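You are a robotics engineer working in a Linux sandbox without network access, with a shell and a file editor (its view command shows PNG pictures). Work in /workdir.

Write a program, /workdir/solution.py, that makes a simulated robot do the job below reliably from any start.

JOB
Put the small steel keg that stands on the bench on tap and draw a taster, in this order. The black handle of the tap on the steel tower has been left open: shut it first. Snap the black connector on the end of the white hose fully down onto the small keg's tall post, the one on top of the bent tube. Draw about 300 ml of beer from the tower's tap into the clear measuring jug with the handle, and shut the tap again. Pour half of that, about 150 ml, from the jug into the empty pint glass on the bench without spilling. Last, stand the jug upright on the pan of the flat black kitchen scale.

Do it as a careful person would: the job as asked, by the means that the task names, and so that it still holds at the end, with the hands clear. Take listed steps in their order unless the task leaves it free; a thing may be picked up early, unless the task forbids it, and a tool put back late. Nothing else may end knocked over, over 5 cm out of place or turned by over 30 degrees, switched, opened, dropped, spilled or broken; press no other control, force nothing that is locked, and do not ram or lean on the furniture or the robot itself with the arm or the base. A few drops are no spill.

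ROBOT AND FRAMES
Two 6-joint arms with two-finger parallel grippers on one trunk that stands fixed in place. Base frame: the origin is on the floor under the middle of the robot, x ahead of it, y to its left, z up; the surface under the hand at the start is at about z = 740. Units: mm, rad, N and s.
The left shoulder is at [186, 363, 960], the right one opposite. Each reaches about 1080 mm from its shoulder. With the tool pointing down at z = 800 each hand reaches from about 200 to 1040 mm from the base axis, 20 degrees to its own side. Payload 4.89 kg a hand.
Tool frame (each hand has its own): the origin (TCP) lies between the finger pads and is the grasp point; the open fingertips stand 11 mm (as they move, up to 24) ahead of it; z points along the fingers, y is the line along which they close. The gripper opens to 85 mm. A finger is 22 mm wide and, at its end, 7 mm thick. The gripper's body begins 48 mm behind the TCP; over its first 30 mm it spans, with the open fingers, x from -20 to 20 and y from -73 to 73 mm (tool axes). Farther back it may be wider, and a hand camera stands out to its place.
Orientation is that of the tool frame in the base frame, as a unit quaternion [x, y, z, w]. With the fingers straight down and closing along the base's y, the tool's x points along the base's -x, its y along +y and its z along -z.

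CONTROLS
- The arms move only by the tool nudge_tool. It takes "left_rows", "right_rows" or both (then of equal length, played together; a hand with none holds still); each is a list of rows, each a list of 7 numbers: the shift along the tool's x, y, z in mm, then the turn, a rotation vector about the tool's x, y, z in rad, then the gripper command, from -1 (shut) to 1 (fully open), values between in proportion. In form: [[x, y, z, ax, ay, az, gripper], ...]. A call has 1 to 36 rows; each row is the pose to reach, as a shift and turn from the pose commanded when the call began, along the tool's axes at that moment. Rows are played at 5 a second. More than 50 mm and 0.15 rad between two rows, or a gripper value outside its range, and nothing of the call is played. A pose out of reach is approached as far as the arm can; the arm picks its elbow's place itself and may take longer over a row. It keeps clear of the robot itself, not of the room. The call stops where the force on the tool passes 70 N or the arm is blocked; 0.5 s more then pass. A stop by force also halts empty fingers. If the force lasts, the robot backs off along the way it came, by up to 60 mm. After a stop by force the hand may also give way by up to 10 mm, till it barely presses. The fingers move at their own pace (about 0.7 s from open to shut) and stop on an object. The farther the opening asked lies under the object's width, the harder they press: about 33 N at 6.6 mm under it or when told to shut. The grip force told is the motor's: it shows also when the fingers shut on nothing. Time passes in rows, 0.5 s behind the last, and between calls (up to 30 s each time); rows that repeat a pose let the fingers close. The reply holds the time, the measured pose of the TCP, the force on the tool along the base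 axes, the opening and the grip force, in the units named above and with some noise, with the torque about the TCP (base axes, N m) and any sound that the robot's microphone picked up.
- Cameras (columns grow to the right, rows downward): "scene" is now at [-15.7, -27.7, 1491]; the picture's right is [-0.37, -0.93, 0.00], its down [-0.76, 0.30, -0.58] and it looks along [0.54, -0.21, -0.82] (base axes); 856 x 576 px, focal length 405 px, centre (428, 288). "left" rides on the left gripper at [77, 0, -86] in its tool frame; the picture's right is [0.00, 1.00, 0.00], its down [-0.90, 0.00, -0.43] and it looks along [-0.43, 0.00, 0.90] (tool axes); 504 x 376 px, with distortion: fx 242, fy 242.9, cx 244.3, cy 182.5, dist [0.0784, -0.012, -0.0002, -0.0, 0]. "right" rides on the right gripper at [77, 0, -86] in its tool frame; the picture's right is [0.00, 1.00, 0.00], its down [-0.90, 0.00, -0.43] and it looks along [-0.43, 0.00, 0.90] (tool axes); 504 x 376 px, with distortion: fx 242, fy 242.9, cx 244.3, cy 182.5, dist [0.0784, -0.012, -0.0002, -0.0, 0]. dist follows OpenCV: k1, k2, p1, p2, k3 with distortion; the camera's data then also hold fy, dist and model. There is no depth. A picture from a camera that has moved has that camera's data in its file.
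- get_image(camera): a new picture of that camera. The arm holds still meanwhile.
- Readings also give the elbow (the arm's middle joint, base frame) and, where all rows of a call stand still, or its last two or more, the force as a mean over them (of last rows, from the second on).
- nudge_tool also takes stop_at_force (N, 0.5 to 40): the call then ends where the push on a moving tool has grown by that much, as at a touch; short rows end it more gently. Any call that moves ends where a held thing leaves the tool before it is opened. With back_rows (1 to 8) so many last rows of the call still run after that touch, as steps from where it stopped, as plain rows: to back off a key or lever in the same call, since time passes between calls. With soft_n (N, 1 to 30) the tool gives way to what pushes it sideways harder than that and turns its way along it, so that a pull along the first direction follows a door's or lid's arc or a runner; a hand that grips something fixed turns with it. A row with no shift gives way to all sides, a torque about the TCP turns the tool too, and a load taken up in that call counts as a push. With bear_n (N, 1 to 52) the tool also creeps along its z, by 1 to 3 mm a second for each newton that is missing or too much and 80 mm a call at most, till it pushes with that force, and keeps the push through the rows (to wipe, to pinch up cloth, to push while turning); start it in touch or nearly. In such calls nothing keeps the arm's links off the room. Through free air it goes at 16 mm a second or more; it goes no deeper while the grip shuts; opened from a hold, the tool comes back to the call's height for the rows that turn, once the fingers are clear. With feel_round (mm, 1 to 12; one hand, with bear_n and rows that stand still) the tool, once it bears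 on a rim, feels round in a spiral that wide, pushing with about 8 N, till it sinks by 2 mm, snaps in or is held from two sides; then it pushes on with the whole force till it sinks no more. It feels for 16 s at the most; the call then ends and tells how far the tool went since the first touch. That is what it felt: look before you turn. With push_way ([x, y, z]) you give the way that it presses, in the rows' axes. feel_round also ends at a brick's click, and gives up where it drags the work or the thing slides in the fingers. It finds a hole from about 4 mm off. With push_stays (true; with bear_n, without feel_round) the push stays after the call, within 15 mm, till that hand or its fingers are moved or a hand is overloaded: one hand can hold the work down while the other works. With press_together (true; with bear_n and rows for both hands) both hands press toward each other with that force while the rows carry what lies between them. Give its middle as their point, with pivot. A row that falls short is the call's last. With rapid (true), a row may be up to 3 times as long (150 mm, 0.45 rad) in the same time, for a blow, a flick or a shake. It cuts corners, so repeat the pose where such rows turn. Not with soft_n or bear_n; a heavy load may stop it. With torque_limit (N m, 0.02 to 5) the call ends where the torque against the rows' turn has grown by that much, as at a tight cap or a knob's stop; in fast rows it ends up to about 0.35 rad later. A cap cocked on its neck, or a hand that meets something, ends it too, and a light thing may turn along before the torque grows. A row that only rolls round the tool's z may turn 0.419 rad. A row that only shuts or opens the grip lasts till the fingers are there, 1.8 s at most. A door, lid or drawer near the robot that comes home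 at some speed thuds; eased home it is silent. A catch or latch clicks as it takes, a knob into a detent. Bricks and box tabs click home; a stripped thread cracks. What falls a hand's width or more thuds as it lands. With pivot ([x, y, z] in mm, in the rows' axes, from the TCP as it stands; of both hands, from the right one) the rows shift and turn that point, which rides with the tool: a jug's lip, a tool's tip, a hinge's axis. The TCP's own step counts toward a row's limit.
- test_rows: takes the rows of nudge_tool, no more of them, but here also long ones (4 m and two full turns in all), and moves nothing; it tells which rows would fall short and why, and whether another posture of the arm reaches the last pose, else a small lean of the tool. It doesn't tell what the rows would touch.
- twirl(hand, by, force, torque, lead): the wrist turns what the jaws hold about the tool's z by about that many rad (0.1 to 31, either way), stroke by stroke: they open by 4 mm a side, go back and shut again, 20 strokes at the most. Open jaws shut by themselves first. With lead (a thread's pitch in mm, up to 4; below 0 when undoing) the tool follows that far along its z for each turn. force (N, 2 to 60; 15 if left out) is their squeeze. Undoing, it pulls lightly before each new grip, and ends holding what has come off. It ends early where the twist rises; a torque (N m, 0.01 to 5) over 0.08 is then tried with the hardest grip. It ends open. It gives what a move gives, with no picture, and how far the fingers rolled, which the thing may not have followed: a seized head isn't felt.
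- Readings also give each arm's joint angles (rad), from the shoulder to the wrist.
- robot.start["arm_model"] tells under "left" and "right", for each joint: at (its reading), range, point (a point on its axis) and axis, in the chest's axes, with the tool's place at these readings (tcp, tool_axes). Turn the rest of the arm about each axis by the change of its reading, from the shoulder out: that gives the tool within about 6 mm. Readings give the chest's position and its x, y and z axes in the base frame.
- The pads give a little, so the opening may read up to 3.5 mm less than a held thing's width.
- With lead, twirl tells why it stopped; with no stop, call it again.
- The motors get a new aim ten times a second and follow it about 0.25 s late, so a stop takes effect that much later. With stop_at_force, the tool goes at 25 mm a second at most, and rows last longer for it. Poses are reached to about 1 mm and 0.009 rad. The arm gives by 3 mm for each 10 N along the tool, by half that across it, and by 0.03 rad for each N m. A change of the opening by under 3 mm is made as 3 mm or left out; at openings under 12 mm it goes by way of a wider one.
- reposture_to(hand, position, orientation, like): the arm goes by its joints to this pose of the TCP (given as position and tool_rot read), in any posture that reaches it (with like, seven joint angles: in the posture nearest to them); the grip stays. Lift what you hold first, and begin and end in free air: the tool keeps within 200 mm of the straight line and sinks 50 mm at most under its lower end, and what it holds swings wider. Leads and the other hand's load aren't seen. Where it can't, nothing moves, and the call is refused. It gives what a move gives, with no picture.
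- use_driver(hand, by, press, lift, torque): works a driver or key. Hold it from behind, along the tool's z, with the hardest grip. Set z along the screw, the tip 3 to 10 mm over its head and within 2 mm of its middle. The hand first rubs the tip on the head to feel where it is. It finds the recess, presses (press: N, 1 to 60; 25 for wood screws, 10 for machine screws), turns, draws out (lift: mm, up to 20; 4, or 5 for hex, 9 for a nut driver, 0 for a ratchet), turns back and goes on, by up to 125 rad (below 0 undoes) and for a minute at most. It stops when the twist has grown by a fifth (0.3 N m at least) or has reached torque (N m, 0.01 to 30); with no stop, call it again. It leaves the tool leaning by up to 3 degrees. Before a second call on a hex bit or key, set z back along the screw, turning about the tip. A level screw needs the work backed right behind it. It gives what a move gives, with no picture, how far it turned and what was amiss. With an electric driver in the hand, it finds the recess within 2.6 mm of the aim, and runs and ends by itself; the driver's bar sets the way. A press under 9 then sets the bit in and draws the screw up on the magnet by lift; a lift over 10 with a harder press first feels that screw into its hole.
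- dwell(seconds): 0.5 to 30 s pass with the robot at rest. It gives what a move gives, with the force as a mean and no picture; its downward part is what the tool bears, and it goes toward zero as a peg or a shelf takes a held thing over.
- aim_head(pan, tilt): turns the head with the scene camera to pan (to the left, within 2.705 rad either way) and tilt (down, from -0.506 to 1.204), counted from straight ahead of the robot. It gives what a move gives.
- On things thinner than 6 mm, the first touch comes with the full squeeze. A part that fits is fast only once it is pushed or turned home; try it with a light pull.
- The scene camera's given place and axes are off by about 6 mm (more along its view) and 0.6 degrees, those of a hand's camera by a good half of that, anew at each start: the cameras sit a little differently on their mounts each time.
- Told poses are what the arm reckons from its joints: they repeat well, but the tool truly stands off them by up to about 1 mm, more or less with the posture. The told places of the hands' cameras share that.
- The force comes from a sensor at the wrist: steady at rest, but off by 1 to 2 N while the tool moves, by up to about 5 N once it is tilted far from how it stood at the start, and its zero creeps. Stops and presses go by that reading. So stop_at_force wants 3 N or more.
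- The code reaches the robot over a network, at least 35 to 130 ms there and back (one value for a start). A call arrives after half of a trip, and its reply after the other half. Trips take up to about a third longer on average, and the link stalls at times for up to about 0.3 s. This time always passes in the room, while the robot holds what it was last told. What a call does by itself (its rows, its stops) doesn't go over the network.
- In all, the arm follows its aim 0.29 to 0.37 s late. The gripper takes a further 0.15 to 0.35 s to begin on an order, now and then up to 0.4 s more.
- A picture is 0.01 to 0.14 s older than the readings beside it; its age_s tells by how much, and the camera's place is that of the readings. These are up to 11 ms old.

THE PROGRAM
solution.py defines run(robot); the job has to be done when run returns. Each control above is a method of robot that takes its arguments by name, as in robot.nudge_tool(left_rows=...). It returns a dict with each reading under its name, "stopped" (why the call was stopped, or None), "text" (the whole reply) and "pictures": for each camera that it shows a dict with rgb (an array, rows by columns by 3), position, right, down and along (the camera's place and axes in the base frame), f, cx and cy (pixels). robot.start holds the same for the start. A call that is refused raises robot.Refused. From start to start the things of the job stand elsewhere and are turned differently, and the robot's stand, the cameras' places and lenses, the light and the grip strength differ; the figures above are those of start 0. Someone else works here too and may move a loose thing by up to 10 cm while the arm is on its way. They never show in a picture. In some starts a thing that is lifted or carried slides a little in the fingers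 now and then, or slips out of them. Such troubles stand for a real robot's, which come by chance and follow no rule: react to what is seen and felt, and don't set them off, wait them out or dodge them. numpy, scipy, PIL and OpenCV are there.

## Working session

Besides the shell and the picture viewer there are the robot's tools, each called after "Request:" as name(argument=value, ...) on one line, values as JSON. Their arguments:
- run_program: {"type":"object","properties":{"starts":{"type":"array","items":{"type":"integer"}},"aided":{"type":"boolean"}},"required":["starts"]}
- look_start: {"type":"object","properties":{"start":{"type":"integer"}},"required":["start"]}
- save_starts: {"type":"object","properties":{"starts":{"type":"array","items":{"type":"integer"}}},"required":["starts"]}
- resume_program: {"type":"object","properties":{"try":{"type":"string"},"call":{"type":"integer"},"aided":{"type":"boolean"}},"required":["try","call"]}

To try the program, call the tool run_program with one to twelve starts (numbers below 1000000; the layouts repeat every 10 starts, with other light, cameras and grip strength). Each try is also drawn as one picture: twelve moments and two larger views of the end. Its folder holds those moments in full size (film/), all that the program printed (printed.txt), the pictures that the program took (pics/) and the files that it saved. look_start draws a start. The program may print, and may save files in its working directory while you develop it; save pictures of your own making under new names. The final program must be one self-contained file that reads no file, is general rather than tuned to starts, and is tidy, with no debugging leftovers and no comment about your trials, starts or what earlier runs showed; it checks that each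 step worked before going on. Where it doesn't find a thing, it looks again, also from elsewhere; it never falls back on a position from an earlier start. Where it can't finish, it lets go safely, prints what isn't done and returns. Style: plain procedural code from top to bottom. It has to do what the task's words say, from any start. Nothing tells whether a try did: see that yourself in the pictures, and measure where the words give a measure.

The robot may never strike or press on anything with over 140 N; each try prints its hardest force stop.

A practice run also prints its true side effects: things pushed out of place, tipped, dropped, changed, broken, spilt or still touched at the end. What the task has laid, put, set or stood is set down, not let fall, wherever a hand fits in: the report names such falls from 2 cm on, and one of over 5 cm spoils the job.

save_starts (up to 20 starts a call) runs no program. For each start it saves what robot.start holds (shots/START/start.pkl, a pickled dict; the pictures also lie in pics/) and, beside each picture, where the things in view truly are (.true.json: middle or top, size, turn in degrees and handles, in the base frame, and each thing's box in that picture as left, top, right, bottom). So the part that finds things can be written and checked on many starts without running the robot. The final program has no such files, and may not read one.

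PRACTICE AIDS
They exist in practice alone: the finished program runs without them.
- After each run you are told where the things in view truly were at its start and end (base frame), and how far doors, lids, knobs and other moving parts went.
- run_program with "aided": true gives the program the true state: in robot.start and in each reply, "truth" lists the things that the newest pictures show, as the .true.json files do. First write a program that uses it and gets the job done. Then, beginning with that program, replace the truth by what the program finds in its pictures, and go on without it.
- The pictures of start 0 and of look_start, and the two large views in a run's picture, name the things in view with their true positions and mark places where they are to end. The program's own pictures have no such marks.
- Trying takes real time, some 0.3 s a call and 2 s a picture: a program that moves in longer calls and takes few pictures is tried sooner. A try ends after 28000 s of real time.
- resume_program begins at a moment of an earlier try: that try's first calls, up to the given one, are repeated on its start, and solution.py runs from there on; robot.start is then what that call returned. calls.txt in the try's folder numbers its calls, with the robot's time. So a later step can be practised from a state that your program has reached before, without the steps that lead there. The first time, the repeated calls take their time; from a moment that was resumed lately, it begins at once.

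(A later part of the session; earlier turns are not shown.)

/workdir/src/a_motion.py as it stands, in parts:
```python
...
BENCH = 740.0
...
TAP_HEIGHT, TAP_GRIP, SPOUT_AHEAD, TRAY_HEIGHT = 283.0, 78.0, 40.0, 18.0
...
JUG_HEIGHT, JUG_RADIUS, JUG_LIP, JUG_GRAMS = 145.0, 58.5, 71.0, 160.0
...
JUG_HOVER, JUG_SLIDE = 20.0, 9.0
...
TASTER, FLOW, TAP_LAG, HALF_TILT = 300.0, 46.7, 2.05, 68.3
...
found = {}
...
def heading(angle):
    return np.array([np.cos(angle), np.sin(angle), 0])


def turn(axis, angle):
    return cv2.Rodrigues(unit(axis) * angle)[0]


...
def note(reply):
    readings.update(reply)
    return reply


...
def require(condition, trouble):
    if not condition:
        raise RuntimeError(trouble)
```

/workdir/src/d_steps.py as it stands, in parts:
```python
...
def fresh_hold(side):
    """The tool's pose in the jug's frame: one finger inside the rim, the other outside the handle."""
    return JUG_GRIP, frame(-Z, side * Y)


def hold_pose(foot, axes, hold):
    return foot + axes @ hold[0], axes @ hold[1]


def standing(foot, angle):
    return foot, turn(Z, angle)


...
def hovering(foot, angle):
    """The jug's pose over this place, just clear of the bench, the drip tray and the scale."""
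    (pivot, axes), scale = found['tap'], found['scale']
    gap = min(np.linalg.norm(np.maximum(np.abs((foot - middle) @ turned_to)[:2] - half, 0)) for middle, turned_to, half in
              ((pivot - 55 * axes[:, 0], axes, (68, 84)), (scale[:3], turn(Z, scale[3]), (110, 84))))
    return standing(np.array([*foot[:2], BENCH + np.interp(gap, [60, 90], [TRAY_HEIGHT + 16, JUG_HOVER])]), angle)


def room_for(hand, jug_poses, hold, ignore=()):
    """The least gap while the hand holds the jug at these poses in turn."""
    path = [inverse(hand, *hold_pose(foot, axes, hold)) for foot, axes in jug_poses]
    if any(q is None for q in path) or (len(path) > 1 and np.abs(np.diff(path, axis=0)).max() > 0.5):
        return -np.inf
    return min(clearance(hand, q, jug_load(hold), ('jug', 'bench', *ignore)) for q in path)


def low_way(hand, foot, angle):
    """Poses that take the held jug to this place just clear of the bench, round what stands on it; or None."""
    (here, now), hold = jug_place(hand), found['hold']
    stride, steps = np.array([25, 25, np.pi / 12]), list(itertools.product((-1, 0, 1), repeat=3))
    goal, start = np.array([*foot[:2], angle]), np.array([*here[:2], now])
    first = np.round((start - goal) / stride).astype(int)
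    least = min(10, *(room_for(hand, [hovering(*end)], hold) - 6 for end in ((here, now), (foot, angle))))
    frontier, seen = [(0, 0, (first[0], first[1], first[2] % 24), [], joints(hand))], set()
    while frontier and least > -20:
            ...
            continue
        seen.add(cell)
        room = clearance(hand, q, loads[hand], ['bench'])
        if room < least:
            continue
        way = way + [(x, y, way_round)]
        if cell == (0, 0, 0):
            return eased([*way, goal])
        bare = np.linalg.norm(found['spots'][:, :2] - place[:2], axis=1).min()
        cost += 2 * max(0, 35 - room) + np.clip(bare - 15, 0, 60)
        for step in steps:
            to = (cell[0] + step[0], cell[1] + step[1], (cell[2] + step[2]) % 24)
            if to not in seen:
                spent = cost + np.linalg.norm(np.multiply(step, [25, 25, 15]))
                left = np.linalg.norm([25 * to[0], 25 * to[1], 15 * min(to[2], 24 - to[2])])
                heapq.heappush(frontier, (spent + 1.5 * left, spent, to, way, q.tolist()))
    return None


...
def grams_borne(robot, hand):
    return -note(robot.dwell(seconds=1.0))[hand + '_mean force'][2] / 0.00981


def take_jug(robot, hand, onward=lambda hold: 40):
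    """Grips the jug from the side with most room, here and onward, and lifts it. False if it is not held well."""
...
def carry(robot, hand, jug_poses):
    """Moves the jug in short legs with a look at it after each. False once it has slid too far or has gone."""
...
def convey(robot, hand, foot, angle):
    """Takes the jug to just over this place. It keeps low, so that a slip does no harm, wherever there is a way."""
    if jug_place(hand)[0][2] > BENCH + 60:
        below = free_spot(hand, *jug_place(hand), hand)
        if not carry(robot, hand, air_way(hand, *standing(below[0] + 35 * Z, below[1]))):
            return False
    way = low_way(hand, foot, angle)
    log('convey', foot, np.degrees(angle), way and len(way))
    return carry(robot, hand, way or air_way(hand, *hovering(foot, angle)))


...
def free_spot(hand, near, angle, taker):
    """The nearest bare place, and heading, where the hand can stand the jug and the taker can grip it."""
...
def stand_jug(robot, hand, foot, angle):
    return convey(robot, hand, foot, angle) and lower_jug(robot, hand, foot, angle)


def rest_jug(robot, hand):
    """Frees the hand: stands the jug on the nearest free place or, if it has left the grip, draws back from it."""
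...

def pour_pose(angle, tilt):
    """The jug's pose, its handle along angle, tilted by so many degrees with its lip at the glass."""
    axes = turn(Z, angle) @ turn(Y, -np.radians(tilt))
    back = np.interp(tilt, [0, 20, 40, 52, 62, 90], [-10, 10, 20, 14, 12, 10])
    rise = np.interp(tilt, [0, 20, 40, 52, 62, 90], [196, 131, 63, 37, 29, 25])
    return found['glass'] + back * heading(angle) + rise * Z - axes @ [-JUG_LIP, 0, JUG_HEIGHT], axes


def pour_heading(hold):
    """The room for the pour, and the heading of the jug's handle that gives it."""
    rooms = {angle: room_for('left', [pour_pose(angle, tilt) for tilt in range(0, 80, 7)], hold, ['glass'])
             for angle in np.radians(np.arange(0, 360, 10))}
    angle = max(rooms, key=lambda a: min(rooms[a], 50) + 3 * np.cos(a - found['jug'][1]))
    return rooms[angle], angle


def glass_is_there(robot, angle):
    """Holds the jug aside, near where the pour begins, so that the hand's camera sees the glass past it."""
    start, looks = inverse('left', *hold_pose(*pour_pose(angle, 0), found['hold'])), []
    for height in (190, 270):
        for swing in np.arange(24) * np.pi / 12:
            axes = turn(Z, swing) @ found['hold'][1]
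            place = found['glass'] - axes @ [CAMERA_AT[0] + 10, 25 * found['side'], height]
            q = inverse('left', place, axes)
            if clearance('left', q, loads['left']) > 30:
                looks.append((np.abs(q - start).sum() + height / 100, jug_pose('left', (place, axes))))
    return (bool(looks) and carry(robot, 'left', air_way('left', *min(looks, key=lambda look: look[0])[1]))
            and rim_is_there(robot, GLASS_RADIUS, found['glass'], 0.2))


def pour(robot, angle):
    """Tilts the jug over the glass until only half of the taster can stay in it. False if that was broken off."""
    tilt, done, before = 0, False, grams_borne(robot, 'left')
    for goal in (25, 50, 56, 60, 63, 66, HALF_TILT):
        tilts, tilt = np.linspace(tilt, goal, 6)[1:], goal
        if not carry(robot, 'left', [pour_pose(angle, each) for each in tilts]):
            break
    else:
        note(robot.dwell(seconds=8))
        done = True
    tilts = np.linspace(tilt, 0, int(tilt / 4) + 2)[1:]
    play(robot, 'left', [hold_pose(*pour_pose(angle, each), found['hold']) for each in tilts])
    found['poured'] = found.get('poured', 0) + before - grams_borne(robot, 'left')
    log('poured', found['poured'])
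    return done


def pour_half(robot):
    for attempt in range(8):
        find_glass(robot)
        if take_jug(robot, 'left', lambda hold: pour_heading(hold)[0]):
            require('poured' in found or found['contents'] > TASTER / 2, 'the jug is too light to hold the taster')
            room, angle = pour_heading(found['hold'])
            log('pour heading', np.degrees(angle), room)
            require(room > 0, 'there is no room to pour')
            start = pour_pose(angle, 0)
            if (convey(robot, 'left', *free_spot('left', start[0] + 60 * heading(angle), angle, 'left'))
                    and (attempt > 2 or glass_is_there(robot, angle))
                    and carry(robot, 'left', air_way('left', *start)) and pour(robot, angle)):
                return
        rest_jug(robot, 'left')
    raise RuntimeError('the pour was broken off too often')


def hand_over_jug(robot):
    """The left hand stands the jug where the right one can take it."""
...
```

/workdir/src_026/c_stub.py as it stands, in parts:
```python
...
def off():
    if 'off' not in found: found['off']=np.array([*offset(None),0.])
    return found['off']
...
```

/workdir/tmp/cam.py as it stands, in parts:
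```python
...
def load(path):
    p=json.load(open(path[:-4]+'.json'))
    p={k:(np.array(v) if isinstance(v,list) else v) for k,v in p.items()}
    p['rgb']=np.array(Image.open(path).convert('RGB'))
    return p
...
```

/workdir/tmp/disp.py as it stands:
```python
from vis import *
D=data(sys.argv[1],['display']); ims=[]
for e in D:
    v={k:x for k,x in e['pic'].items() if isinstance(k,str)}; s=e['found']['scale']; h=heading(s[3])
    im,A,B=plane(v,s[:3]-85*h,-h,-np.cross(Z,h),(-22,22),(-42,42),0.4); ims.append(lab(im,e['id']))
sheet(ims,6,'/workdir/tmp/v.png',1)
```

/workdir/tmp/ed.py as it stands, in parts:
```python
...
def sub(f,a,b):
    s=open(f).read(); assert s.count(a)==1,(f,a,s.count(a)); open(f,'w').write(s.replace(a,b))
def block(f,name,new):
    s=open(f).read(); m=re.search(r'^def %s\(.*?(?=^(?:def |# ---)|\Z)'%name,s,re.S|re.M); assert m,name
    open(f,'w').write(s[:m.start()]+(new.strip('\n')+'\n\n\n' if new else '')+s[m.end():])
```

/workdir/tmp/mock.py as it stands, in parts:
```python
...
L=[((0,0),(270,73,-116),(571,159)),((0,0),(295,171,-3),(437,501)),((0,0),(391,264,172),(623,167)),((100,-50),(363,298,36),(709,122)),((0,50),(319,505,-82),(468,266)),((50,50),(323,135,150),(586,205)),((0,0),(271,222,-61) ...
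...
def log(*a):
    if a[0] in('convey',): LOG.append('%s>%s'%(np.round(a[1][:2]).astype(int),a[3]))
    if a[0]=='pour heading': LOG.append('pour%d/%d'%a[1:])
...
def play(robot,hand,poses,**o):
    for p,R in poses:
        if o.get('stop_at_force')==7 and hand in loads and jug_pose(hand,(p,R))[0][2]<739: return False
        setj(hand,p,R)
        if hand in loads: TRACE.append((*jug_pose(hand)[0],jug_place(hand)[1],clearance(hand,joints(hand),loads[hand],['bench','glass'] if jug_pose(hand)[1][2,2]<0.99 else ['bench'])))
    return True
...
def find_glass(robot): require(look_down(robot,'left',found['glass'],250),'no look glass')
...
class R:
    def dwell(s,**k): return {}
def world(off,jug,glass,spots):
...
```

```bash
cd /workdir; grep -n "" runs/034_start131/log.txt | sed -n '45,200p' | cut -c1-220
```

```text
45:274 convey [759.96 158.86 758.  ] 150.89 37
46:277 held [ 1.47  0.24 -0.77  0.   -0.02  0.  ] 0.76
47:279 held [ 1.56  0.21 -6.45  0.   -0.1   0.  ] 0.87
48:281 held [ 1.56  0.07 -6.68  0.   -0.09  0.  ] 0.86
49:283 held [ 1.33  0.24 -6.66  0.   -0.08  0.  ] 0.85
50:285 held [ 1.52  0.14 -6.55  0.   -0.08  0.  ] 0.72
51:287 held [ 1.2   0.41 -6.92  0.   -0.06  0.  ] 0.84
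52:290 set p [693.0, 196.8, 880.0] F [0.3, 0.2, 0.2] w 49.0 row 8 (left hand):  changed  
53:296 jugnear [ 1.54 -1.57  0.  ] 0.6
54:302 watch [ 0.14 -5.37  0.  ] 0.09
55:308 tap shift [-0.    0.23  0.  ] 18.7
56:316 flow time 6.2
57:324 tapangle [ 817.94  149.95 1022.99    0.02    0.01] 0.66
58:328 glass [436.04 499.27 889.  ] [436.03 499.3  889.  ] 0.86
59:335 jug [761.5  157.29 903.  ] [759.63 162.66 758.     2.58] 0.64
60:335 here {1: 20.709117240233773, -1: 1.3370596156712082} onward [53.20339120189786, 53.20339120189786]
61:346 jugnear [ 1.55 -5.29  0.  ] 0.74
62:355 held [ 1.36  0.22 -2.02  0.   -0.01  0.  ] 0.74
63:357 contents 373.13
64:357 pour heading 110.0 52.62
65:357 convey [297.88 491.06 740.  ] 110.0 40
66:360 held [ 1.53  0.05 -2.1   0.   -0.01  0.  ] 0.67
67:362 held [ 1.44  0.21 -2.    0.   -0.02  0.  ] 0.77
68:364 held [ 1.42  0.15 -2.11  0.   -0.03  0.  ] 0.78
69:366 held [ 1.19  0.31 -3.19  0.   -0.07  0.  ] 0.85
70:368 held [ 1.39  0.19 -3.02  0.   -0.07  0.  ] 0.86
71:370 held [ 1.19  0.27 -3.17  0.   -0.07  0.  ] 0.85
72:373 held [ 1.28  0.62 -2.77  0.   -0.08  0.  ] 0.85
73:375 held [ 1.17  0.51 -2.74  0.   -0.09  0.  ] 0.84
74:378 held [ 1.27  0.6  -2.64  0.   -0.08  0.  ] 0.84
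75:379 watch [-0.65  0.95  0.  ] 0.76
76:380 held [ 1.53  0.18 -2.53  0.   -0.09  0.  ] 0.85
77:382 held [ 1.2   0.4  -3.11  0.   -0.07  0.  ] 0.83
78:386 held [ 1.54 -0.06 -2.88  0.   -0.08  0.  ] 0.82
79:387 held [ 1.21  0.44 -2.92  0.   -0.07  0.  ] 0.84
80:389 held [ 1.23  0.45 -2.91  0.   -0.07  0.  ] 0.85
81:391 held [ 1.48  0.15 -7.46  0.   -0.03  0.  ] 0.81
82:393 held [ 1.47  0.27 -7.6   0.   -0.02  0.  ] 0.8
83:395 held [ 1.47  0.23 -7.74  0.   -0.02  0.  ] 0.82
84:396 held [ 1.5   0.28 -7.68  0.   -0.02  0.  ] 0.82
85:411 poured 145.77
86:414 held [ 1.47  0.44 -7.68  0.   -0.02  0.  ] 0.81
87:416 CARRYSTOP p [204.6, 667.2, 954.8] F [-0.5, 0.1, 0.2] w 7.5 row 6 (left hand): the held thing left the tool;  ['heard: thud']
88:416 GONE p [204.6, 667.2, 954.8] F [-0.5, 0.1, 0.2] w 7.5 row 6 (left hand): the held thing left the tool;  ['heard: thud']
89:422 jug [230.56 593.81 885.  ] [121.87 550.84 740.     2.48] 0.05
90:426 jug [230.56 593.81 885.  ] [117.1  538.07 758.     2.45] 0.07
91:429 jug [270. 590. 885.] [182.53 537.29 740.    -0.16] -0.01
92:432 jug [420. 590. 885.] [465.78 706.53 758.    -2.04] 0.17
93:436 jug [465.78 706.53 885.  ] [358.33 613.06 740.     0.71] 0.01
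94:441 jug [270. 360. 885.] [158.66 468.43 758.     0.05] 0.05
95:444 jug [420. 360. 885.] [300.02 482.47 758.    -2.45] 0.08
96:449 jug [570. 590. 885.] [468.99 485.39 740.     2.3 ] 0.18
97:452 jug [468.99 485.39 885.  ] [436.4  459.75 740.     2.29] 0.07
98:456 jug [570. 360. 885.] [571.65 345.33 740.    -0.91] 0.11
99:460 jug [270. 130. 885.] [181.22 164.76 758.     2.4 ] 0.05
100:467 jug [720. 590. 885.] [614.83 570.22 740.    -1.17] 0.0
101:472 jug [420. 130. 885.] [303.27 140.2  758.    -2.47] 0.01
102:478 jug [720. 360. 885.] [617.   349.62 740.    -0.91] 0.13
103:485 jug [617.   349.62 885.  ] [497.17 282.59 758.    -2.  ] 0.03
104:488 jug [570. 130. 885.] [692.23 232.6  740.     2.27] 0.05
105:496 jug [870. 590. 885.] [859.16 500.97 740.    -3.  ] 0.02
106:506 jug [720. 130. 885.] [732.07 231.7  758.    -1.53] 0.17
107:510 jug [732.07 231.7  885.  ] [850.96 351.16 740.    -2.81] 0.02
108:524 jug [870. 360. 885.] [752.52 280.86 740.    -1.57] 0.02
109:538 jug [ 270. -100.  885.] [392.07  13.09 758.    -0.48] 0.01
110:542 jug [ 420. -100.  885.] [431.62 -23.55 740.    -0.62] 0.1
111:549 jug [870. 130. 885.] [907.24 229.54 758.    -0.69] 0.0
112:558 jug [ 720. -100.  885.] [ 603.58 -208.12  740.     -0.01] 0.11
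113:564 jug [ 870. -100.  885.] [ 960.16 -200.47  758.      0.73] 0.01
114:564  p [796.0, -52.8, 1089.5] F [0.5, 0.6, -0.1] w 75.1  
115:564  p [326.9, -428.7, 1329.6] F [0.2, -0.2, -1.3] w 55.1  
```

View /workdir/runs/034_start131/film.png

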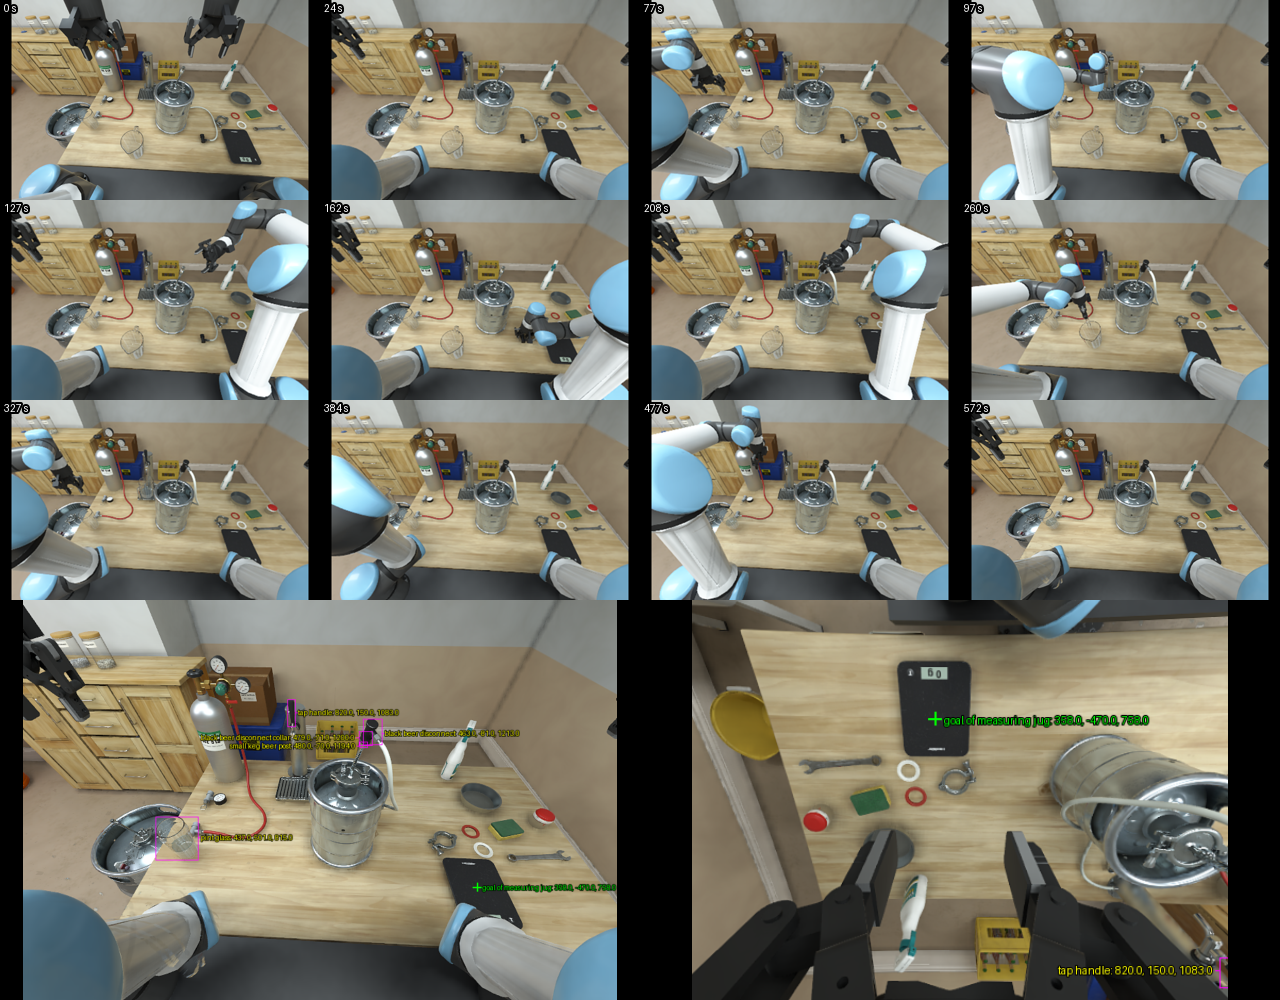

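```bash
cd /workdir; for s in 44 89 140 142 133; do echo == $s; grep -E "GONE|CARRYSTOP|rested|convey|poured|contents|pour heading|MISSED|NO TOUCH|AGAIN|scalenear|final" runs/034_start$s/log.txt | cut -c1-170; done; cat tmp/mock.py; cd tmp; python3 disp.py 034
```

```text
== 44
232 contents 49.99
232 convey [760.67 211.   758.  ] 150.27 46
237 convey [416.77 499.35 740.  ] -115.58 2
246 rested [416.77 499.35 740.  ] -2.02
270 contents 60.18
270 convey [757.78 199.99 758.  ] 180.27 35
372 contents 355.8
372 pour heading 150.0 49.8
372 convey [356.77 319.35 740.  ] 121.35 40
425 poured 172.27
432 convey [276.77  39.35 740.  ] 121.35 21
481 contents 162.12
481 convey [ 356.03 -420.78  758.  ] 120.0 32
484 convey [276.77 -60.65 740.  ] 120.0 1
492 rested [276.77 -60.65 740.  ] 2.09
523 contents 178.43
523 convey [ 355.72 -420.72  758.  ] 120.0 25
533 scalenear [ 338.33 -419.92  758.     -0.  ] 0.59
547 final [-1.26  1.64  0.  ] 0.24
== 89
230 contents 82.61
230 convey [761.54 161.27 758.  ] 150.45 42
317 contents 328.28
317 pour heading 150.0 53.4
317 convey [318.1  465.73 740.  ] 92.7 41
321 convey [638.1  185.73 740.  ] 137.7 2
323 rested [761.59 160.55 758.  ] 2.58
323 convey [638.1  185.73 740.  ] 137.7 1
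332 rested [638.1  185.73 740.  ] 2.4
361 contents 320.12
361 pour heading 160.0 53.81
361 convey [318.1  465.73 740.  ] 102.7 64
438 poured 165.14
456 convey [278.1   45.73 740.  ] 131.35 66
522 contents 176.39
522 convey [ 357.03 -471.96  758.  ] 135.0 38
537 scalenear [ 338.2 -471.2  758.     0. ] 0.61
549 final [ 0.53 -1.35  0.  ] 0.34
== 140
252 contents 26.54
252 convey [764.35 160.21 758.  ] 149.54 49
259 convey [374.13 107.45 740.  ] -133.91 4
268 rested [374.13 107.45 740.  ] -2.34
294 contents 66.3
294 convey [764.35 160.21 758.  ] 149.54 39
308 convey [434.13 147.45 740.  ] 164.54 24
324 rested [434.13 147.45 740.  ] 2.87
352 contents 210.03
352 convey [764.35 160.21 758.  ] 149.54 34
446 contents 394.54
446 pour heading 330.0 33.89
446 convey [434.13 147.45 740.  ] 421.67 40
508 poured 248.73
516 CARRYSTOP p [489.1, 217.6, 913.7] F [-0.2, 0.0, 1.3] w 35.6 row 4 (left hand): the held thing left the tool;  
516 rested [764.34 160.95 758.  ] 2.65
516 convey [430.38 144.18 740.  ] 74.3 5
518 rested [764.34 160.95 758.  ] 2.65
518 GONE p [451.1, 215.6, 904.2] F [2.9, 0.9, 10.5] w 0.0  
544 contents 238.57
544 convey [274.13  27.45 740.  ] 243.52 51
615 contents 189.64
615 convey [ 356.13 -471.19  758.  ] 240.0 37
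631 scalenear [ 338.22 -468.89  758.     -0.  ] 0.57
645 final [-1.43 -2.9   0.  ] 0.52
== 142
282 contents 70.38
282 convey [769.36 167.53 758.  ] 129.6 40
367 contents 377.21
367 pour heading 110.0 27.84
367 convey [497.33 212.92 740.  ] 110.0 30
418 poured 123.34
422 convey [277.33  32.92 740.  ] 110.0 19
469 contents 186.59
469 convey [ 356.36 -469.13  758.  ] 105.0 35
482 scalenear [ 338.78 -469.7   758.      0.01] 0.54
494 final [1.24 1.54 0.  ] 0.45
== 133
312 contents 82.61
312 convey [864.27 115.74 758.  ] 130.06 49
405 contents 334.39
405 pour heading 310.0 30.82
405 convey [589.21 124.68 740.  ] 441.78 29
import sys,pickle,time,glob,numpy as np
exec(''.join(open('/workdir/src/'+f).read() for f in ('a_motion.py','b_match.py','b_models.py','c_find.py','d_steps.py','e_run.py')))
np.set_printoptions(precision=2,suppress=True,linewidth=200)
L=[((0,0),(270,73,-116),(571,159)),((0,0),(295,171,-3),(437,501)),((0,0),(391,264,172),(623,167)),((100,-50),(363,298,36),(709,122)),((0,50),(319,505,-82),(468,266)),((50,50),(323,135,150),(586,205)),((0,0),(271,222,-61),(619,170)),((50,0),(302,342,78),(522,216)),((50,0),(400,184,-90),(680,378)),((0,0),(301,327,11),(440,464))]
def setj(h,p,R):
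    q=inverse(h,p,R)
    if q is None: LOG.append('!!IK'); q=joints(h)
    readings[h+'_joint angles']=np.insert(q,2,0); aims[h]=p,R; readings[h+'_position']=p; readings[h+'_tool_rot']=Rotation.from_matrix(R).as_quat()
LOG=[];TRACE=[]
def log(*a):
    if a[0] in('convey',): LOG.append('%s>%s'%(np.round(a[1][:2]).astype(int),a[3]))
    if a[0]=='pour heading': LOG.append('pour%d/%d'%a[1:])
def show(*a): pass
def play(robot,hand,poses,**o):
    for p,R in poses:
        if o.get('stop_at_force')==7 and hand in loads and jug_pose(hand,(p,R))[0][2]<739: return False
        setj(hand,p,R)
        if hand in loads: TRACE.append((*jug_pose(hand)[0],jug_place(hand)[1],clearance(hand,joints(hand),loads[hand],['bench','glass'] if jug_pose(hand)[1][2,2]<0.99 else ['bench'])))
    return True
def set_grip(robot,hand,w): readings[hand+'_width']=max(w,49)
def grams_borne(robot,hand): return 500*(hand in loads)
def picture(*a): return {}
def find_jug(robot,hand): require(look_down(robot,hand,found['jug'][0]+145*Z,260,1.45 if found['jug'][0][2]<745 else 1.25),'no look jug')
def find_glass(robot): require(look_down(robot,'left',found['glass'],250),'no look glass')
def find_scale(robot): require(look_down(robot,'right',found['scale'][:3],380),'no look scale')
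jug_is_there=rim_is_there=scale_is_there=jug_is_on_scale=lambda *a:True
def jug_in_hand(robot,hand): return found['hold']
class R:
    def dwell(s,**k): return {}
def world(off,jug,glass,spots):
    for d in (obstacles,found,loads): d.clear()
    o=np.array([*off,0.]); mark_keg(o+[508,-45,740]); mark_tap(o+[820,150,1023],0); obstacles.pop('open handle')
    mark_post(np.array([*(o+[476.6,-72.9,1209.6]),-0.23,-0.17])); tip,axis=found['post']
    for h in SIDE: setj(h,np.array([330.0,-430*SIDE[h],1330]),frame(-Z,-X))
    hose=tip-80*insert_axes()[:,1]
    obstacles['post'][1:] = [(*(tip + 20 * axis)[:2], 25, 0, tip[2] + 45), (*hose[:2], 55, 0, tip[2] + 30)]
    a=np.radians(jug[2]); mark_jug(np.array([*jug[:2],740.])-15.5*heading(a),a); mark_glass(np.array([*glass,889.]))
    found['scale']=np.array([*(o+[339,-470,758]),0]); found['spots']=spots
def go(l,spots):
    world(*l,spots); LOG.clear(); TRACE.clear(); t=time.time(); s0=found['jug'][0]
    try:
        jug_to_tray(R()); reach_for_tap(R(),0); pour_half(R()); jug_to_scale(R())
    except RuntimeError as e: LOG.append('FAIL '+str(e))
    T=np.array(TRACE+[(0,0,0,0,99)]); print(l,' '.join(LOG),'minroom %.0f high %d/%d %.0fs'%(T[:,4].min(),(T[:,2]>790).sum(),len(T),time.time()-t),flush=True)
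    im=np.full((480,640,3),255,np.uint8); px=lambda p:(int(320-p[1]*0.5),int(520-p[0]*0.5))
    for s in spots: cv2.circle(im,px(s),2,(170,220,170),-1)
    for n in obstacles:
        for c in obstacles[n]: cv2.circle(im,px(c),int(c[2]*0.5),(120,120,120),1)
    for k,t in enumerate(T[:-1]):
        c=(255,0,0) if t[2]>790 else (0,0,255); cv2.circle(im,px(t),2,c,-1)
        if k%6==0: cv2.line(im,px(t),px(t[:3]+50*heading(t[3])),c,1)
    return im
if __name__=='__main__':
    S=pickle.load(open('spots.pkl','rb')); ims=[go(L[k],S[k]) for k in eval(sys.argv[1])]
    from cam import sheet; sheet(ims,4,'v.png',0.75)
```

```bash
cd /workdir; awk '$1>=446 && $1<=548' runs/034_start140/log.txt | cut -c1-200; grep -n "" runs/034_start140/calls.txt | awk -F'[ ,]+' '{print}' | sed -n '285,310p' | cut -c1-200
```

```text
446 contents 394.54
446 pour heading 330.0 33.89
446 convey [434.13 147.45 740.  ] 421.67 40
450 held [ 1.61  0.03  0.02  0.   -0.03  0.  ] 0.56
452 held [ 1.46 -0.02 -0.32  0.   -0.01  0.  ] 0.58
455 held [ 1.35  0.13  0.16  0.   -0.04  0.  ] 0.72
457 held [ 1.19  0.45 -3.97  0.   -0.09  0.  ] 0.84
460 held [ 1.5   0.16 -3.44  0.   -0.11  0.  ] 0.84
462 held [ 1.2   0.22 -3.41  0.   -0.12  0.  ] 0.83
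465 held [ 1.4   0.3  -3.89  0.   -0.09  0.  ] 0.83
467 held [ 1.57  0.03 -4.22  0.   -0.07  0.  ] 0.33
469 held [ 1.31  0.26 -3.95  0.   -0.1   0.  ] 0.85
471 held [ 1.26  0.5  -3.98  0.   -0.09  0.  ] 0.86
473 watch [-2.85  2.99  0.  ] 0.79
475 held [ 1.21  0.46 -4.09  0.   -0.09  0.  ] 0.88
478 held [ 1.41  0.37 -3.91  0.   -0.1   0.  ] 0.87
481 held [ 1.33  0.16 -4.21  0.   -0.09  0.  ] 0.83
484 held [ 1.34  0.18 -4.17  0.   -0.09  0.  ] 0.83
486 held [ 1.55  0.1  -3.7   0.   -0.1   0.  ] 0.83
488 held [ 1.33  0.24 -3.8   0.   -0.1   0.  ] 0.83
490 held [ 1.4   0.06 -3.38  0.   -0.11  0.  ] 0.76
492 held [ 1.23  0.46 -3.77  0.   -0.09  0.  ] 0.81
494 held [ 1.15  0.44 -3.63  0.   -0.1   0.  ] 0.78
508 poured 248.73
511 held [ 1.5   0.06 -7.12  0.   -0.1   0.  ] 0.73
514 held [  1.5    0.3  -11.08   0.    -0.09   0.  ] 0.87
516 held [  2.33  -0.7  -27.94   0.     0.26   0.  ] 0.35
516 CARRYSTOP p [489.1, 217.6, 913.7] F [-0.2, 0.0, 1.3] w 35.6 row 4 (left hand): the held thing left the tool;  
516 rested [764.34 160.95 758.  ] 2.65
516 convey [430.38 144.18 740.  ] 74.3 5
518 rested [764.34 160.95 758.  ] 2.65
518 GONE p [451.1, 215.6, 904.2] F [2.9, 0.9, 10.5] w 0.0  
525 jug [430.38 144.18 885.  ] [453.26 113.41 740.     2.65] 0.65
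525 here {1: 42.203827466076376, -1: 42.203827466076376} onward [40, 40]
532 jugnear [0.05 1.61 0.  ] 0.85
542 held [ 1.65 -0.01 -0.48  0.   -0.02  0.  ] 0.63
544 contents 238.57
544 convey [274.13  27.45 740.  ] 243.52 51
548 held [ 1.36  0.16 -0.86  0.   -0.02  0.  ] 0.73
285:285 520.5 s nudge_tool
286:286 522.1 s nudge_tool
287:287 524.3 s nudge_tool
288:288 525.4 s dwell
289:289 525.5 s get_image
290:290 529.3 s nudge_tool
291:291 530.5 s nudge_tool
292:292 531.7 s dwell
293:293 531.8 s get_image
294:294 533.3 s nudge_tool
295:295 534.9 s dwell
296:296 538.3 s nudge_tool
297:297 541.0 s nudge_tool
298:298 542.4 s nudge_tool
299:299 542.5 s get_image
300:300 544.2 s dwell
301:301 547.7 s nudge_tool
302:302 547.9 s get_image
303:303 550.1 s nudge_tool
304:304 550.2 s get_image
305:305 552.5 s nudge_tool
306:306 552.6 s get_image
307:307 554.7 s nudge_tool
308:308 554.9 s get_image
309:309 557.3 s nudge_tool
310:310 557.5 s get_image
```

View /workdir/tmp/v.png

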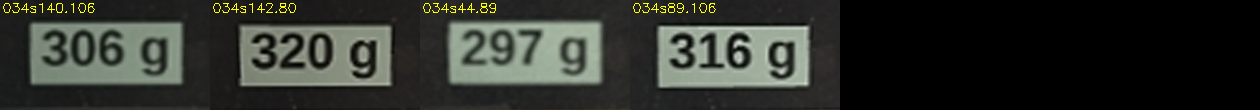

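```bash
cd /workdir/tmp; cat ed.py; cat > e1.py <<'EOF'
from ed import *
block('d_steps.py','pour_pose','''def pour_pose(angle, tilt):
    """The jug's pose, its handle along angle, tilted by so many degrees with its lip at the glass."""
    axes = turn(Z, angle) @ turn(Y, -np.radians(tilt))
    back = np.interp(tilt, [0, 20, 40, 52, 62, 90], [64, 46, 24, 14, 12, 10])
    rise = np.interp(tilt, [0, 20, 40, 52, 62, 90], [26, 36, 40, 36, 29, 25])
    return found['glass'] + back * heading(angle) + rise * Z - axes @ [-JUG_LIP, 0, JUG_HEIGHT], axes
''')
block('d_steps.py','pour_heading','''def pour_heading(hold):
    """The room for the pour, and the heading of the jug's handle that gives it with the jug over bare bench."""
    def merit(angle):
        return min(rooms[angle], 30) - clutter(pour_pose(angle, 0)[0]) / 2 + 3 * np.cos(angle - found['jug'][1])

    rooms = {angle: room_for('left', [pour_pose(angle, tilt) for tilt in range(0, 80, 7)], hold, ['glass'])
             for angle in np.radians(np.arange(0, 360, 10))}
    angle = max(rooms, key=merit)
    return rooms[angle], angle
''')
block('d_steps.py','glass_is_there','')
block('d_steps.py','pour','''def pour(robot, angle):
    """Tilts the jug over the glass until only half of the taster can stay in it. False if that was broken off."""
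    tilt, done, before = 0, False, grams_borne(robot, 'left')
    for goal in (25, 50, 56, 60, 63, 66, HALF_TILT):
        tilts, tilt = np.linspace(tilt, goal, 7)[1:], goal
        if not carry(robot, 'left', [pour_pose(angle, each) for each in tilts]):
            break
    else:
        note(robot.dwell(seconds=8))
        done = True
    tilts = np.linspace(tilt, 0, int(tilt / 4) + 2)[1:]
    play(robot, 'left', [hold_pose(*pour_pose(angle, each), found['hold']) for each in tilts])
    found['poured'] += before - grams_borne(robot, 'left')
    log('poured', found['poured'])
    return done
''')
block('d_steps.py','pour_half','''def pour_half(robot):
    """Stands the jug beside the glass first, so that the pour follows on a fresh look and a fresh grip."""
    found['poured'], beside = 0, False
    for _ in range(12):
        find_glass(robot)
        if take_jug(robot, 'left', lambda hold: pour_heading(hold)[0]):
            require(found['poured'] + found['contents'] > TASTER / 2, 'the jug is too light to hold the taster')
            room, angle = pour_heading(found['hold'])
            log('pour heading', np.degrees(angle), room, clutter(pour_pose(angle, 0)[0]))
            require(room > 0, 'there is no room to pour')
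            start = pour_pose(angle, 0)[0]
            if not beside:
                beside = stand_jug(robot, 'left', *free_spot('left', start, angle, 'left'))
            elif convey(robot, 'left', start, angle) and pour(robot, angle) and found['poured'] > TASTER / 6:
                return
        rest_jug(robot, 'left')
    raise RuntimeError('the pour does not succeed')
''')
sub('d_steps.py','''        bare = np.linalg.norm(found['spots'][:, :2] - place[:2], axis=1).min()
        cost += 2 * max(0, 35 - room) + np.clip(bare - 15, 0, 60)
''','''        cost += 2 * max(0, 35 - room) + clutter(place)
''')
sub('d_steps.py','''def low_way(hand''','''def clutter(foot):
    """How far, up to 60 mm, a jug at this place reaches beyond the bench that was seen to be bare."""
    return np.clip(np.linalg.norm(found['spots'][:, :2] - foot[:2], axis=1).min() - 15, 0, 60)


def low_way(hand''')
EOF
python3 e1.py; sed -i "s/LOG.append('pour%d\/%d'%a\[1:\])/LOG.append('pour%d\/%d\/c%d'%a[1:])/; s/return 500\*(hand in loads)/CNT[0]+=1; return (1000-80*CNT[0])*(hand in loads)/; s/^LOG=\[\];TRACE=\[\]/LOG=[];TRACE=[];CNT=[0]/; s/world(\*l,spots); LOG.clear()/world(*l,spots); CNT[0]=0; LOG.clear()/" mock.py; python3 mock.py "range(10)"
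```

```text
import re,os
os.chdir('/workdir/src')
def sub(f,a,b):
    s=open(f).read(); assert s.count(a)==1,(f,a,s.count(a)); open(f,'w').write(s.replace(a,b))
def block(f,name,new):
    s=open(f).read(); m=re.search(r'^def %s\(.*?(?=^(?:def |# ---)|\Z)'%name,s,re.S|re.M); assert m,name
    open(f,'w').write(s[:m.start()]+(new.strip('\n')+'\n\n\n' if new else '')+s[m.end():])
((0, 0), (270, 73, -116), (571, 159)) [761 161]>45 pour190/13/c0 [434 148]>37 pour190/13/c0 [438 136]>1 [274  28]>17 [ 358 -470]>37 minroom 9 high 55/260 12s
((0, 0), (295, 171, -3), (437, 501)) [761 161]>43 pour230/55/c0 [358 394]>39 pour260/130/c0 [414 368]>4 [278  34]>72 [ 358 -470]>82 minroom 17 high 55/363 10s
((0, 0), (391, 264, 172), (623, 167)) [766 167]>35 pour150/14/c11 [495 210]>33 pour150/23/c11 [506 234]>2 [275  30]>21 [ 358 -470]>36 minroom 11 high 55/250 11s
((100, -50), (363, 298, 36), (709, 122)) [866 117]>43 pour100/2/c12 [689 282]>17 pour100/2/c12 [686 255]>2 [349  42]>26 [ 458 -520]>39 minroom 8 high 55/250 11s
((0, 50), (319, 505, -82), (468, 266)) [761 211]>45 pour150/40/c0 [357 339]>40 pour180/48/c0 [333 266]>5 [277  39]>19 [ 358 -420]>34 minroom 17 high 55/266 9s
((50, 50), (323, 135, 150), (586, 205)) [811 211]>46 pour180/23/c0 [447 200]>35 pour180/23/c0 [451 205]>1 [327  40]>14 [ 408 -420]>35 minroom 10 high 55/254 13s
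((0, 0), (271, 222, -61), (619, 170)) [766 167]>54 pour150/15/c11 [503 211]>28 pour150/23/c11 [502 238]>6 [263  31]>24 [ 358 -470]>37 minroom 7 high 55/272 11s
((50, 0), (302, 342, 78), (522, 216)) [811 161]>46 pour150/48/c0 [397 287]>34 pour150/50/c0 [405 284]>1 [297  47]>17 [ 408 -470]>36 minroom 17 high 55/257 11s
((50, 0), (400, 184, -90), (680, 378)) [808 154]>34 pour270/45/c37 [690 191]>10 pour270/45/c37 [680 243]>16 [330  31]>39 [ 408 -470]>37 minroom 18 high 55/264 6s
((0, 0), (301, 327, 11), (440, 464)) [761 161]>42 pour250/116/c0 [401 344]>47 pour250/116/c0 [394 337]>57 [281  44]>67 [ 358 -470]>36 minroom 17 high 55/372 8s
```

```bash
cd /workdir/tmp; cat > t_pour.py <<'EOF'
from mock import *
import mock
S=pickle.load(open('spots.pkl','rb'))
for k in eval(sys.argv[1]):
    world(*L[k],S[k]); print('layout',k,L[k][2])
    for a in np.radians(np.arange(0,360,10)):
        out=[]
        for side in (1,-1):
            hold=fresh_hold(side)
            P=[pour_pose(a,t) for t in range(0,80,7)]
            r=room_for('left',P,hold,['glass'])
            if r>-30:
                rs=[room_for('left',[p],hold,['glass']) for p in P]; i=int(np.argmin(rs))
                who=max(obstacles,key=lambda n:room_for('left',[P[i]],hold,['glass',n]))
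                out.append('%+d: %4.0f @%d %s'%(side,r,i*7,who if room_for('left',[P[i]],hold,['glass',who])>r+0.1 else 'self'))
        if out: print('  %3.0f clutter %2.0f'%(np.degrees(a),clutter(pour_pose(a,0)[0])),' | '.join(out))
EOF
python3 t_pour.py "[0,2,3,5,8]"
```

```text
layout 0 (571, 159)
   10 clutter 60 +1:  -14 @0 spout | -1:  -24 @0 spout
   20 clutter 60 +1:  -14 @0 gas supply
   30 clutter 60 +1:  -26 @0 gas supply | -1:  -26 @0 gas supply
  100 clutter 60 +1:  -10 @77 keg
  110 clutter 60 +1:   -7 @77 keg | -1:   -7 @77 keg
  120 clutter 60 +1:    4 @77 keg | -1:    5 @77 keg
  130 clutter 60 +1:   -3 @77 keg | -1:   21 @77 keg
  140 clutter 60 +1:   -9 @77 keg | -1:   33 @77 keg
  150 clutter 60 +1:  -11 @77 keg | -1:   43 @77 keg
  160 clutter 43 +1:  -11 @77 keg | -1:   36 @77 tap
  170 clutter 20 +1:   -9 @63 keg | -1:   16 @77 tap
  180 clutter  0 +1:  -16 @42 keg | -1:   10 @77 tap
  190 clutter  0 +1:  -30 @28 keg | -1:   13 @21 keg
  200 clutter  0 -1:   -7 @28 keg
  300 clutter 60 +1:  -20 @14 keg
  310 clutter 60 +1:    2 @0 keg
  320 clutter 60 +1:   12 @14 spout | -1:  -26 @35 keg
  330 clutter 60 +1:  -20 @7 spout | -1:  -10 @49 keg
  340 clutter 60 +1:  -29 @0 spout | -1:   -9 @77 keg
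layout 2 (623, 167)
   10 clutter 60 +1:  -19 @0 gas supply
   20 clutter 60 +1:  -16 @0 gas supply
   30 clutter 60 +1:  -21 @77 keg | -1:  -21 @77 keg
   80 clutter 60 +1:  -15 @77 post
   90 clutter 60 +1:   -4 @77 keg
  100 clutter 60 +1:    8 @77 keg
  110 clutter 60 +1:   26 @77 keg | -1:   26 @77 keg
  120 clutter 60 +1:   22 @77 keg | -1:   25 @77 self
  130 clutter 58 +1:   16 @77 keg | -1:   29 @77 self
  140 clutter 35 +1:   13 @77 keg | -1:   36 @77 self
  150 clutter 12 +1:   15 @77 keg | -1:   24 @77 tap
  160 clutter  0 +1:   -7 @77 tap | -1:   -7 @77 tap
  190 clutter  0 -1:   -8 @77 tap
  200 clutter  0 -1:  -14 @0 keg
  280 clutter 60 +1:  -29 @0 post
  290 clutter 60 +1:   -3 @0 post
  300 clutter 60 +1:   15 @0 keg | -1:  -22 @35 keg
  310 clutter 60 +1:   19 @28 spout | -1:   -2 @42 keg
  320 clutter 60 +1:   -6 @21 tap | -1:   12 @56 keg
  330 clutter 60 -1:    0 @21 spout
  340 clutter 60 -1:  -23 @70 spout
layout 3 (709, 122)
   10 clutter 60 +1:  -13 @0 gas supply
   20 clutter 60 +1:  -14 @0 gas supply | -1:  -29 @7 tap
   30 clutter 60 +1:  -16 @0 gas supply | -1:  -16 @0 gas supply
   80 clutter 36 +1:  -25 @77 post
   90 clutter 17 +1:   -7 @77 keg
  100 clutter 13 +1:    3 @77 keg
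  290 clutter 60 +1:   -9 @0 post
  300 clutter 60 +1:   14 @0 keg
layout 5 (586, 205)
   10 clutter 60 +1:   -7 @0 spout | -1:  -15 @77 keg
   20 clutter 60 +1:    5 @0 gas supply | -1:  -18 @0 spout
   30 clutter 60 +1:  -22 @0 gas supply | -1:  -22 @0 gas supply
   50 clutter 60 +1:  -23 @77 keg | -1:  -23 @77 keg
   60 clutter 60 +1:  -30 @77 post | -1:  -30 @77 post
  110 clutter 60 +1:  -15 @77 keg
  120 clutter 60 +1:   -9 @77 keg | -1:   -9 @77 keg
  130 clutter 60 +1:   -5 @77 keg | -1:    0 @77 keg
  140 clutter 60 +1:  -12 @77 keg | -1:   12 @77 keg
  150 clutter 58 +1:  -15 @77 keg | -1:   24 @77 keg
  160 clutter 37 +1:  -15 @77 keg | -1:   32 @77 keg
  170 clutter 14 +1:  -15 @77 keg | -1:   32 @77 keg
  180 clutter  0 +1:  -14 @77 keg | -1:   24 @77 keg
  190 clutter  0 +1:  -23 @35 keg | -1:   15 @70 keg
  200 clutter  0 -1:    1 @28 keg
  210 clutter  0 -1:  -18 @28 keg
  310 clutter 60 +1:  -27 @21 keg
  320 clutter 60 +1:   -6 @14 keg
  330 clutter 60 +1:    0 @0 spout | -1:  -28 @35 keg
  340 clutter 60 +1:  -17 @0 spout | -1:  -16 @42 keg
  350 clutter 60 +1:  -17 @0 spout | -1:  -17 @0 spout
layout 8 (680, 378)
   40 clutter 60 +1:   -2 @0 gas supply
   50 clutter 60 +1:   27 @0 gas supply | -1:  -28 @14 gas supply
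   60 clutter 60 +1:    9 @77 self | -1:    2 @21 gas supply
   70 clutter 60 +1:   -2 @77 self | -1:   25 @35 gas supply
   90 clutter 60 +1:   38 @77 self
  100 clutter 60 +1:   42 @77 self
  110 clutter 60 +1:   28 @77 self
  120 clutter 60 +1:   24 @77 self
  130 clutter 60 +1:   27 @77 self | -1:   27 @77 self
  140 clutter 60 +1:   16 @77 gas supply | -1:   16 @77 gas supply
  150 clutter 60 +1:   -7 @77 gas supply | -1:   -7 @77 gas supply
  210 clutter 55 +1:  -28 @77 gas supply | -1:  -28 @77 gas supply
  220 clutter 51 +1:    1 @77 gas supply | -1:    1 @77 gas supply
  230 clutter 52 +1:   32 @77 gas supply | -1:   32 @77 gas supply
  240 clutter 57 +1:   44 @77 gas supply | -1:   45 @0 keg
  250 clutter 55 +1:   31 @0 keg | -1:   31 @0 keg
  260 clutter 41 -1:   32 @0 keg
  270 clutter 38 -1:   45 @77 gas supply
  280 clutter 41 -1:   36 @49 gas supply
  290 clutter 55 -1:   17 @0 spout
  300 clutter 60 +1:  -20 @0 spout | -1:  -20 @0 spout
  310 clutter 50 +1:  -19 @0 spout | -1:  -19 @0 spout
```

```bash
cd /workdir/tmp; cat > e2.py <<'EOF'
from ed import *
block('d_steps.py','pour_pose','''def pour_pose(angle, lift, tilt):
    """The jug's pose, tilted by so many degrees with its lip at the glass. It starts beside the glass, or lifted."""
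    axes = turn(Z, angle) @ turn(Y, -np.radians(tilt))
    back = np.interp(tilt, [0, 20, 40, 52, 62, 90], [64 - 0.4 * lift, 46 - 0.2 * lift, 24, 14, 12, 10])
    rise = np.interp(tilt, [0, 20, 40, 52, 62, 90], [26 + lift, 36 + 0.6 * lift, 40 + 0.15 * lift, 36, 29, 25])
    return found['glass'] + back * heading(angle) + rise * Z - axes @ [-JUG_LIP, 0, JUG_HEIGHT], axes
''')
block('d_steps.py','pour_heading','''def pour_plan(hold):
    """The room for the pour, with the heading of the jug's handle and the lift. A low start on bare bench is best."""
    def merit(plan):
        drawback = 15 + plan[1] / 30 if plan[1] else clutter(pour_pose(*plan, 0)[0]) / 2
        return min(rooms[plan], 30) - drawback + 3 * np.cos(plan[0] - found['jug'][1])

    rooms = {plan: room_for('left', [pour_pose(*plan, tilt) for tilt in np.linspace(0, HALF_TILT + 5, 11)], hold, ['glass'])
             for plan in itertools.product(np.radians(np.arange(0, 360, 10)), (0, 50, 170))}
    plan = max(rooms, key=merit)
    return rooms[plan], plan
''')
s=open('d_steps.py').read()
s=s.replace("def pour(robot, angle):","def pour(robot, plan):").replace("pour_pose(angle, each)","pour_pose(*plan, each)")
open('d_steps.py','w').write(s)
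block('d_steps.py','pour_half','''def pour_half(robot):
    """Stands the jug beside the glass first, so that the pour follows on a fresh look and a fresh grip."""
    found['poured'], beside = 0, False
    for _ in range(12):
        find_glass(robot)
        if take_jug(robot, 'left', lambda hold: pour_plan(hold)[0]):
            require(found['poured'] + found['contents'] > TASTER / 2, 'the jug is too light to hold the taster')
            room, plan = pour_plan(found['hold'])
            log('pour heading', np.degrees(plan[0]), plan[1], room, clutter(pour_pose(*plan, 0)[0]))
            require(room > 0, 'there is no room to pour')
            start = pour_pose(*plan, 0)[0], plan[0]
            if not beside:
                beside = stand_jug(robot, 'left', *free_spot('left', *start, 'left'))
            elif convey(robot, 'left', *start) and pour(robot, plan) and found['poured'] > TASTER / 6:
                return
        rest_jug(robot, 'left')
    raise RuntimeError('the pour does not succeed')
''')
sub('d_steps.py','''    return standing(np.array([*foot[:2], BENCH + np.interp(gap, [60, 90], [TRAY_HEIGHT + 16, JUG_HOVER])]), angle)''',
'''    height = BENCH + np.interp(gap, [60, 90], [TRAY_HEIGHT + 16, JUG_HOVER])
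    return standing(np.array([*foot[:2], max(height, foot[2])]), angle)''')
sub('d_steps.py','''"""The jug's pose over this place, just clear''','''"""The jug's pose at or over this place, clear''')
sub('d_steps.py','''    way = low_way(hand, foot, angle)
''','''    way = low_way(hand, foot, angle) if foot[2] < BENCH + 60 else None
''')
EOF
python3 e2.py; sed -i "s/pour%d\/%d\/c%d/pour%d\/L%d\/%d\/c%d/" mock.py; python3 mock.py "range(10)"
```

```text
((0, 0), (270, 73, -116), (571, 159)) [761 161]>45 pour330/L170/31/c60 [434 148]>40 pour330/L170/31/c60 [629 125]>None [274  28]>36 [ 358 -470]>84 minroom 9 high 97/368 17s
((0, 0), (295, 171, -3), (437, 501)) [761 161]>43 pour230/L0/55/c0 [358 394]>39 pour260/L0/130/c0 [414 368]>4 [278  34]>72 [ 358 -470]>82 minroom 17 high 55/363 14s
((0, 0), (391, 264, 172), (623, 167)) [766 167]>35 pour110/L50/32/c60 [495 210]>30 pour110/L50/32/c60 [584 275]>None [275  30]>19 [ 358 -470]>36 minroom 11 high 72/257 15s
((100, -50), (363, 298, 36), (709, 122)) [866 117]>43 pour100/L0/13/c12 [689 282]>17 pour100/L0/13/c12 [686 255]>2 [349  42]>26 [ 458 -520]>39 minroom 8 high 55/250 13s
((0, 50), (319, 505, -82), (468, 266)) [761 211]>45 pour150/L0/40/c0 [357 339]>40 pour180/L0/37/c0 [333 266]>5 [277  39]>58 [ 358 -420]>34 minroom 17 high 55/305 14s
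((50, 50), (323, 135, 150), (586, 205)) [811 211]>46 pour20/L50/20/c60 [467 200]>39 pour180/L0/23/c0 [451 205]>5 [327  40]>14 [ 408 -420]>35 minroom 17 high 55/262 17s
((0, 0), (271, 222, -61), (619, 170)) [766 167]>54 pour119/L50/30/c60 [503 211]>31 pour119/L50/30/c60 [562 270]>None [263  31]>23 [ 358 -470]>37 minroom 10 high 73/283 15s
((50, 0), (302, 342, 78), (522, 216)) [811 161]>46 pour150/L0/56/c0 [397 287]>34 pour150/L0/56/c0 [405 284]>1 [297  47]>17 [ 408 -470]>36 minroom 17 high 55/257 15s
((50, 0), (400, 184, -90), (680, 378)) [808 154]>34 pour130/L50/33/c60 [490 371]>30 pour130/L50/33/c60 [606 466]>None [330  31]>25 [ 408 -470]>37 minroom 15 high 73/265 11s
((0, 0), (301, 327, 11), (440, 464)) [761 161]>42 pour250/L0/116/c0 [401 344]>47 pour250/L0/116/c0 [394 337]>57 [281  44]>67 [ 358 -470]>36 minroom 17 high 55/372 13s
```

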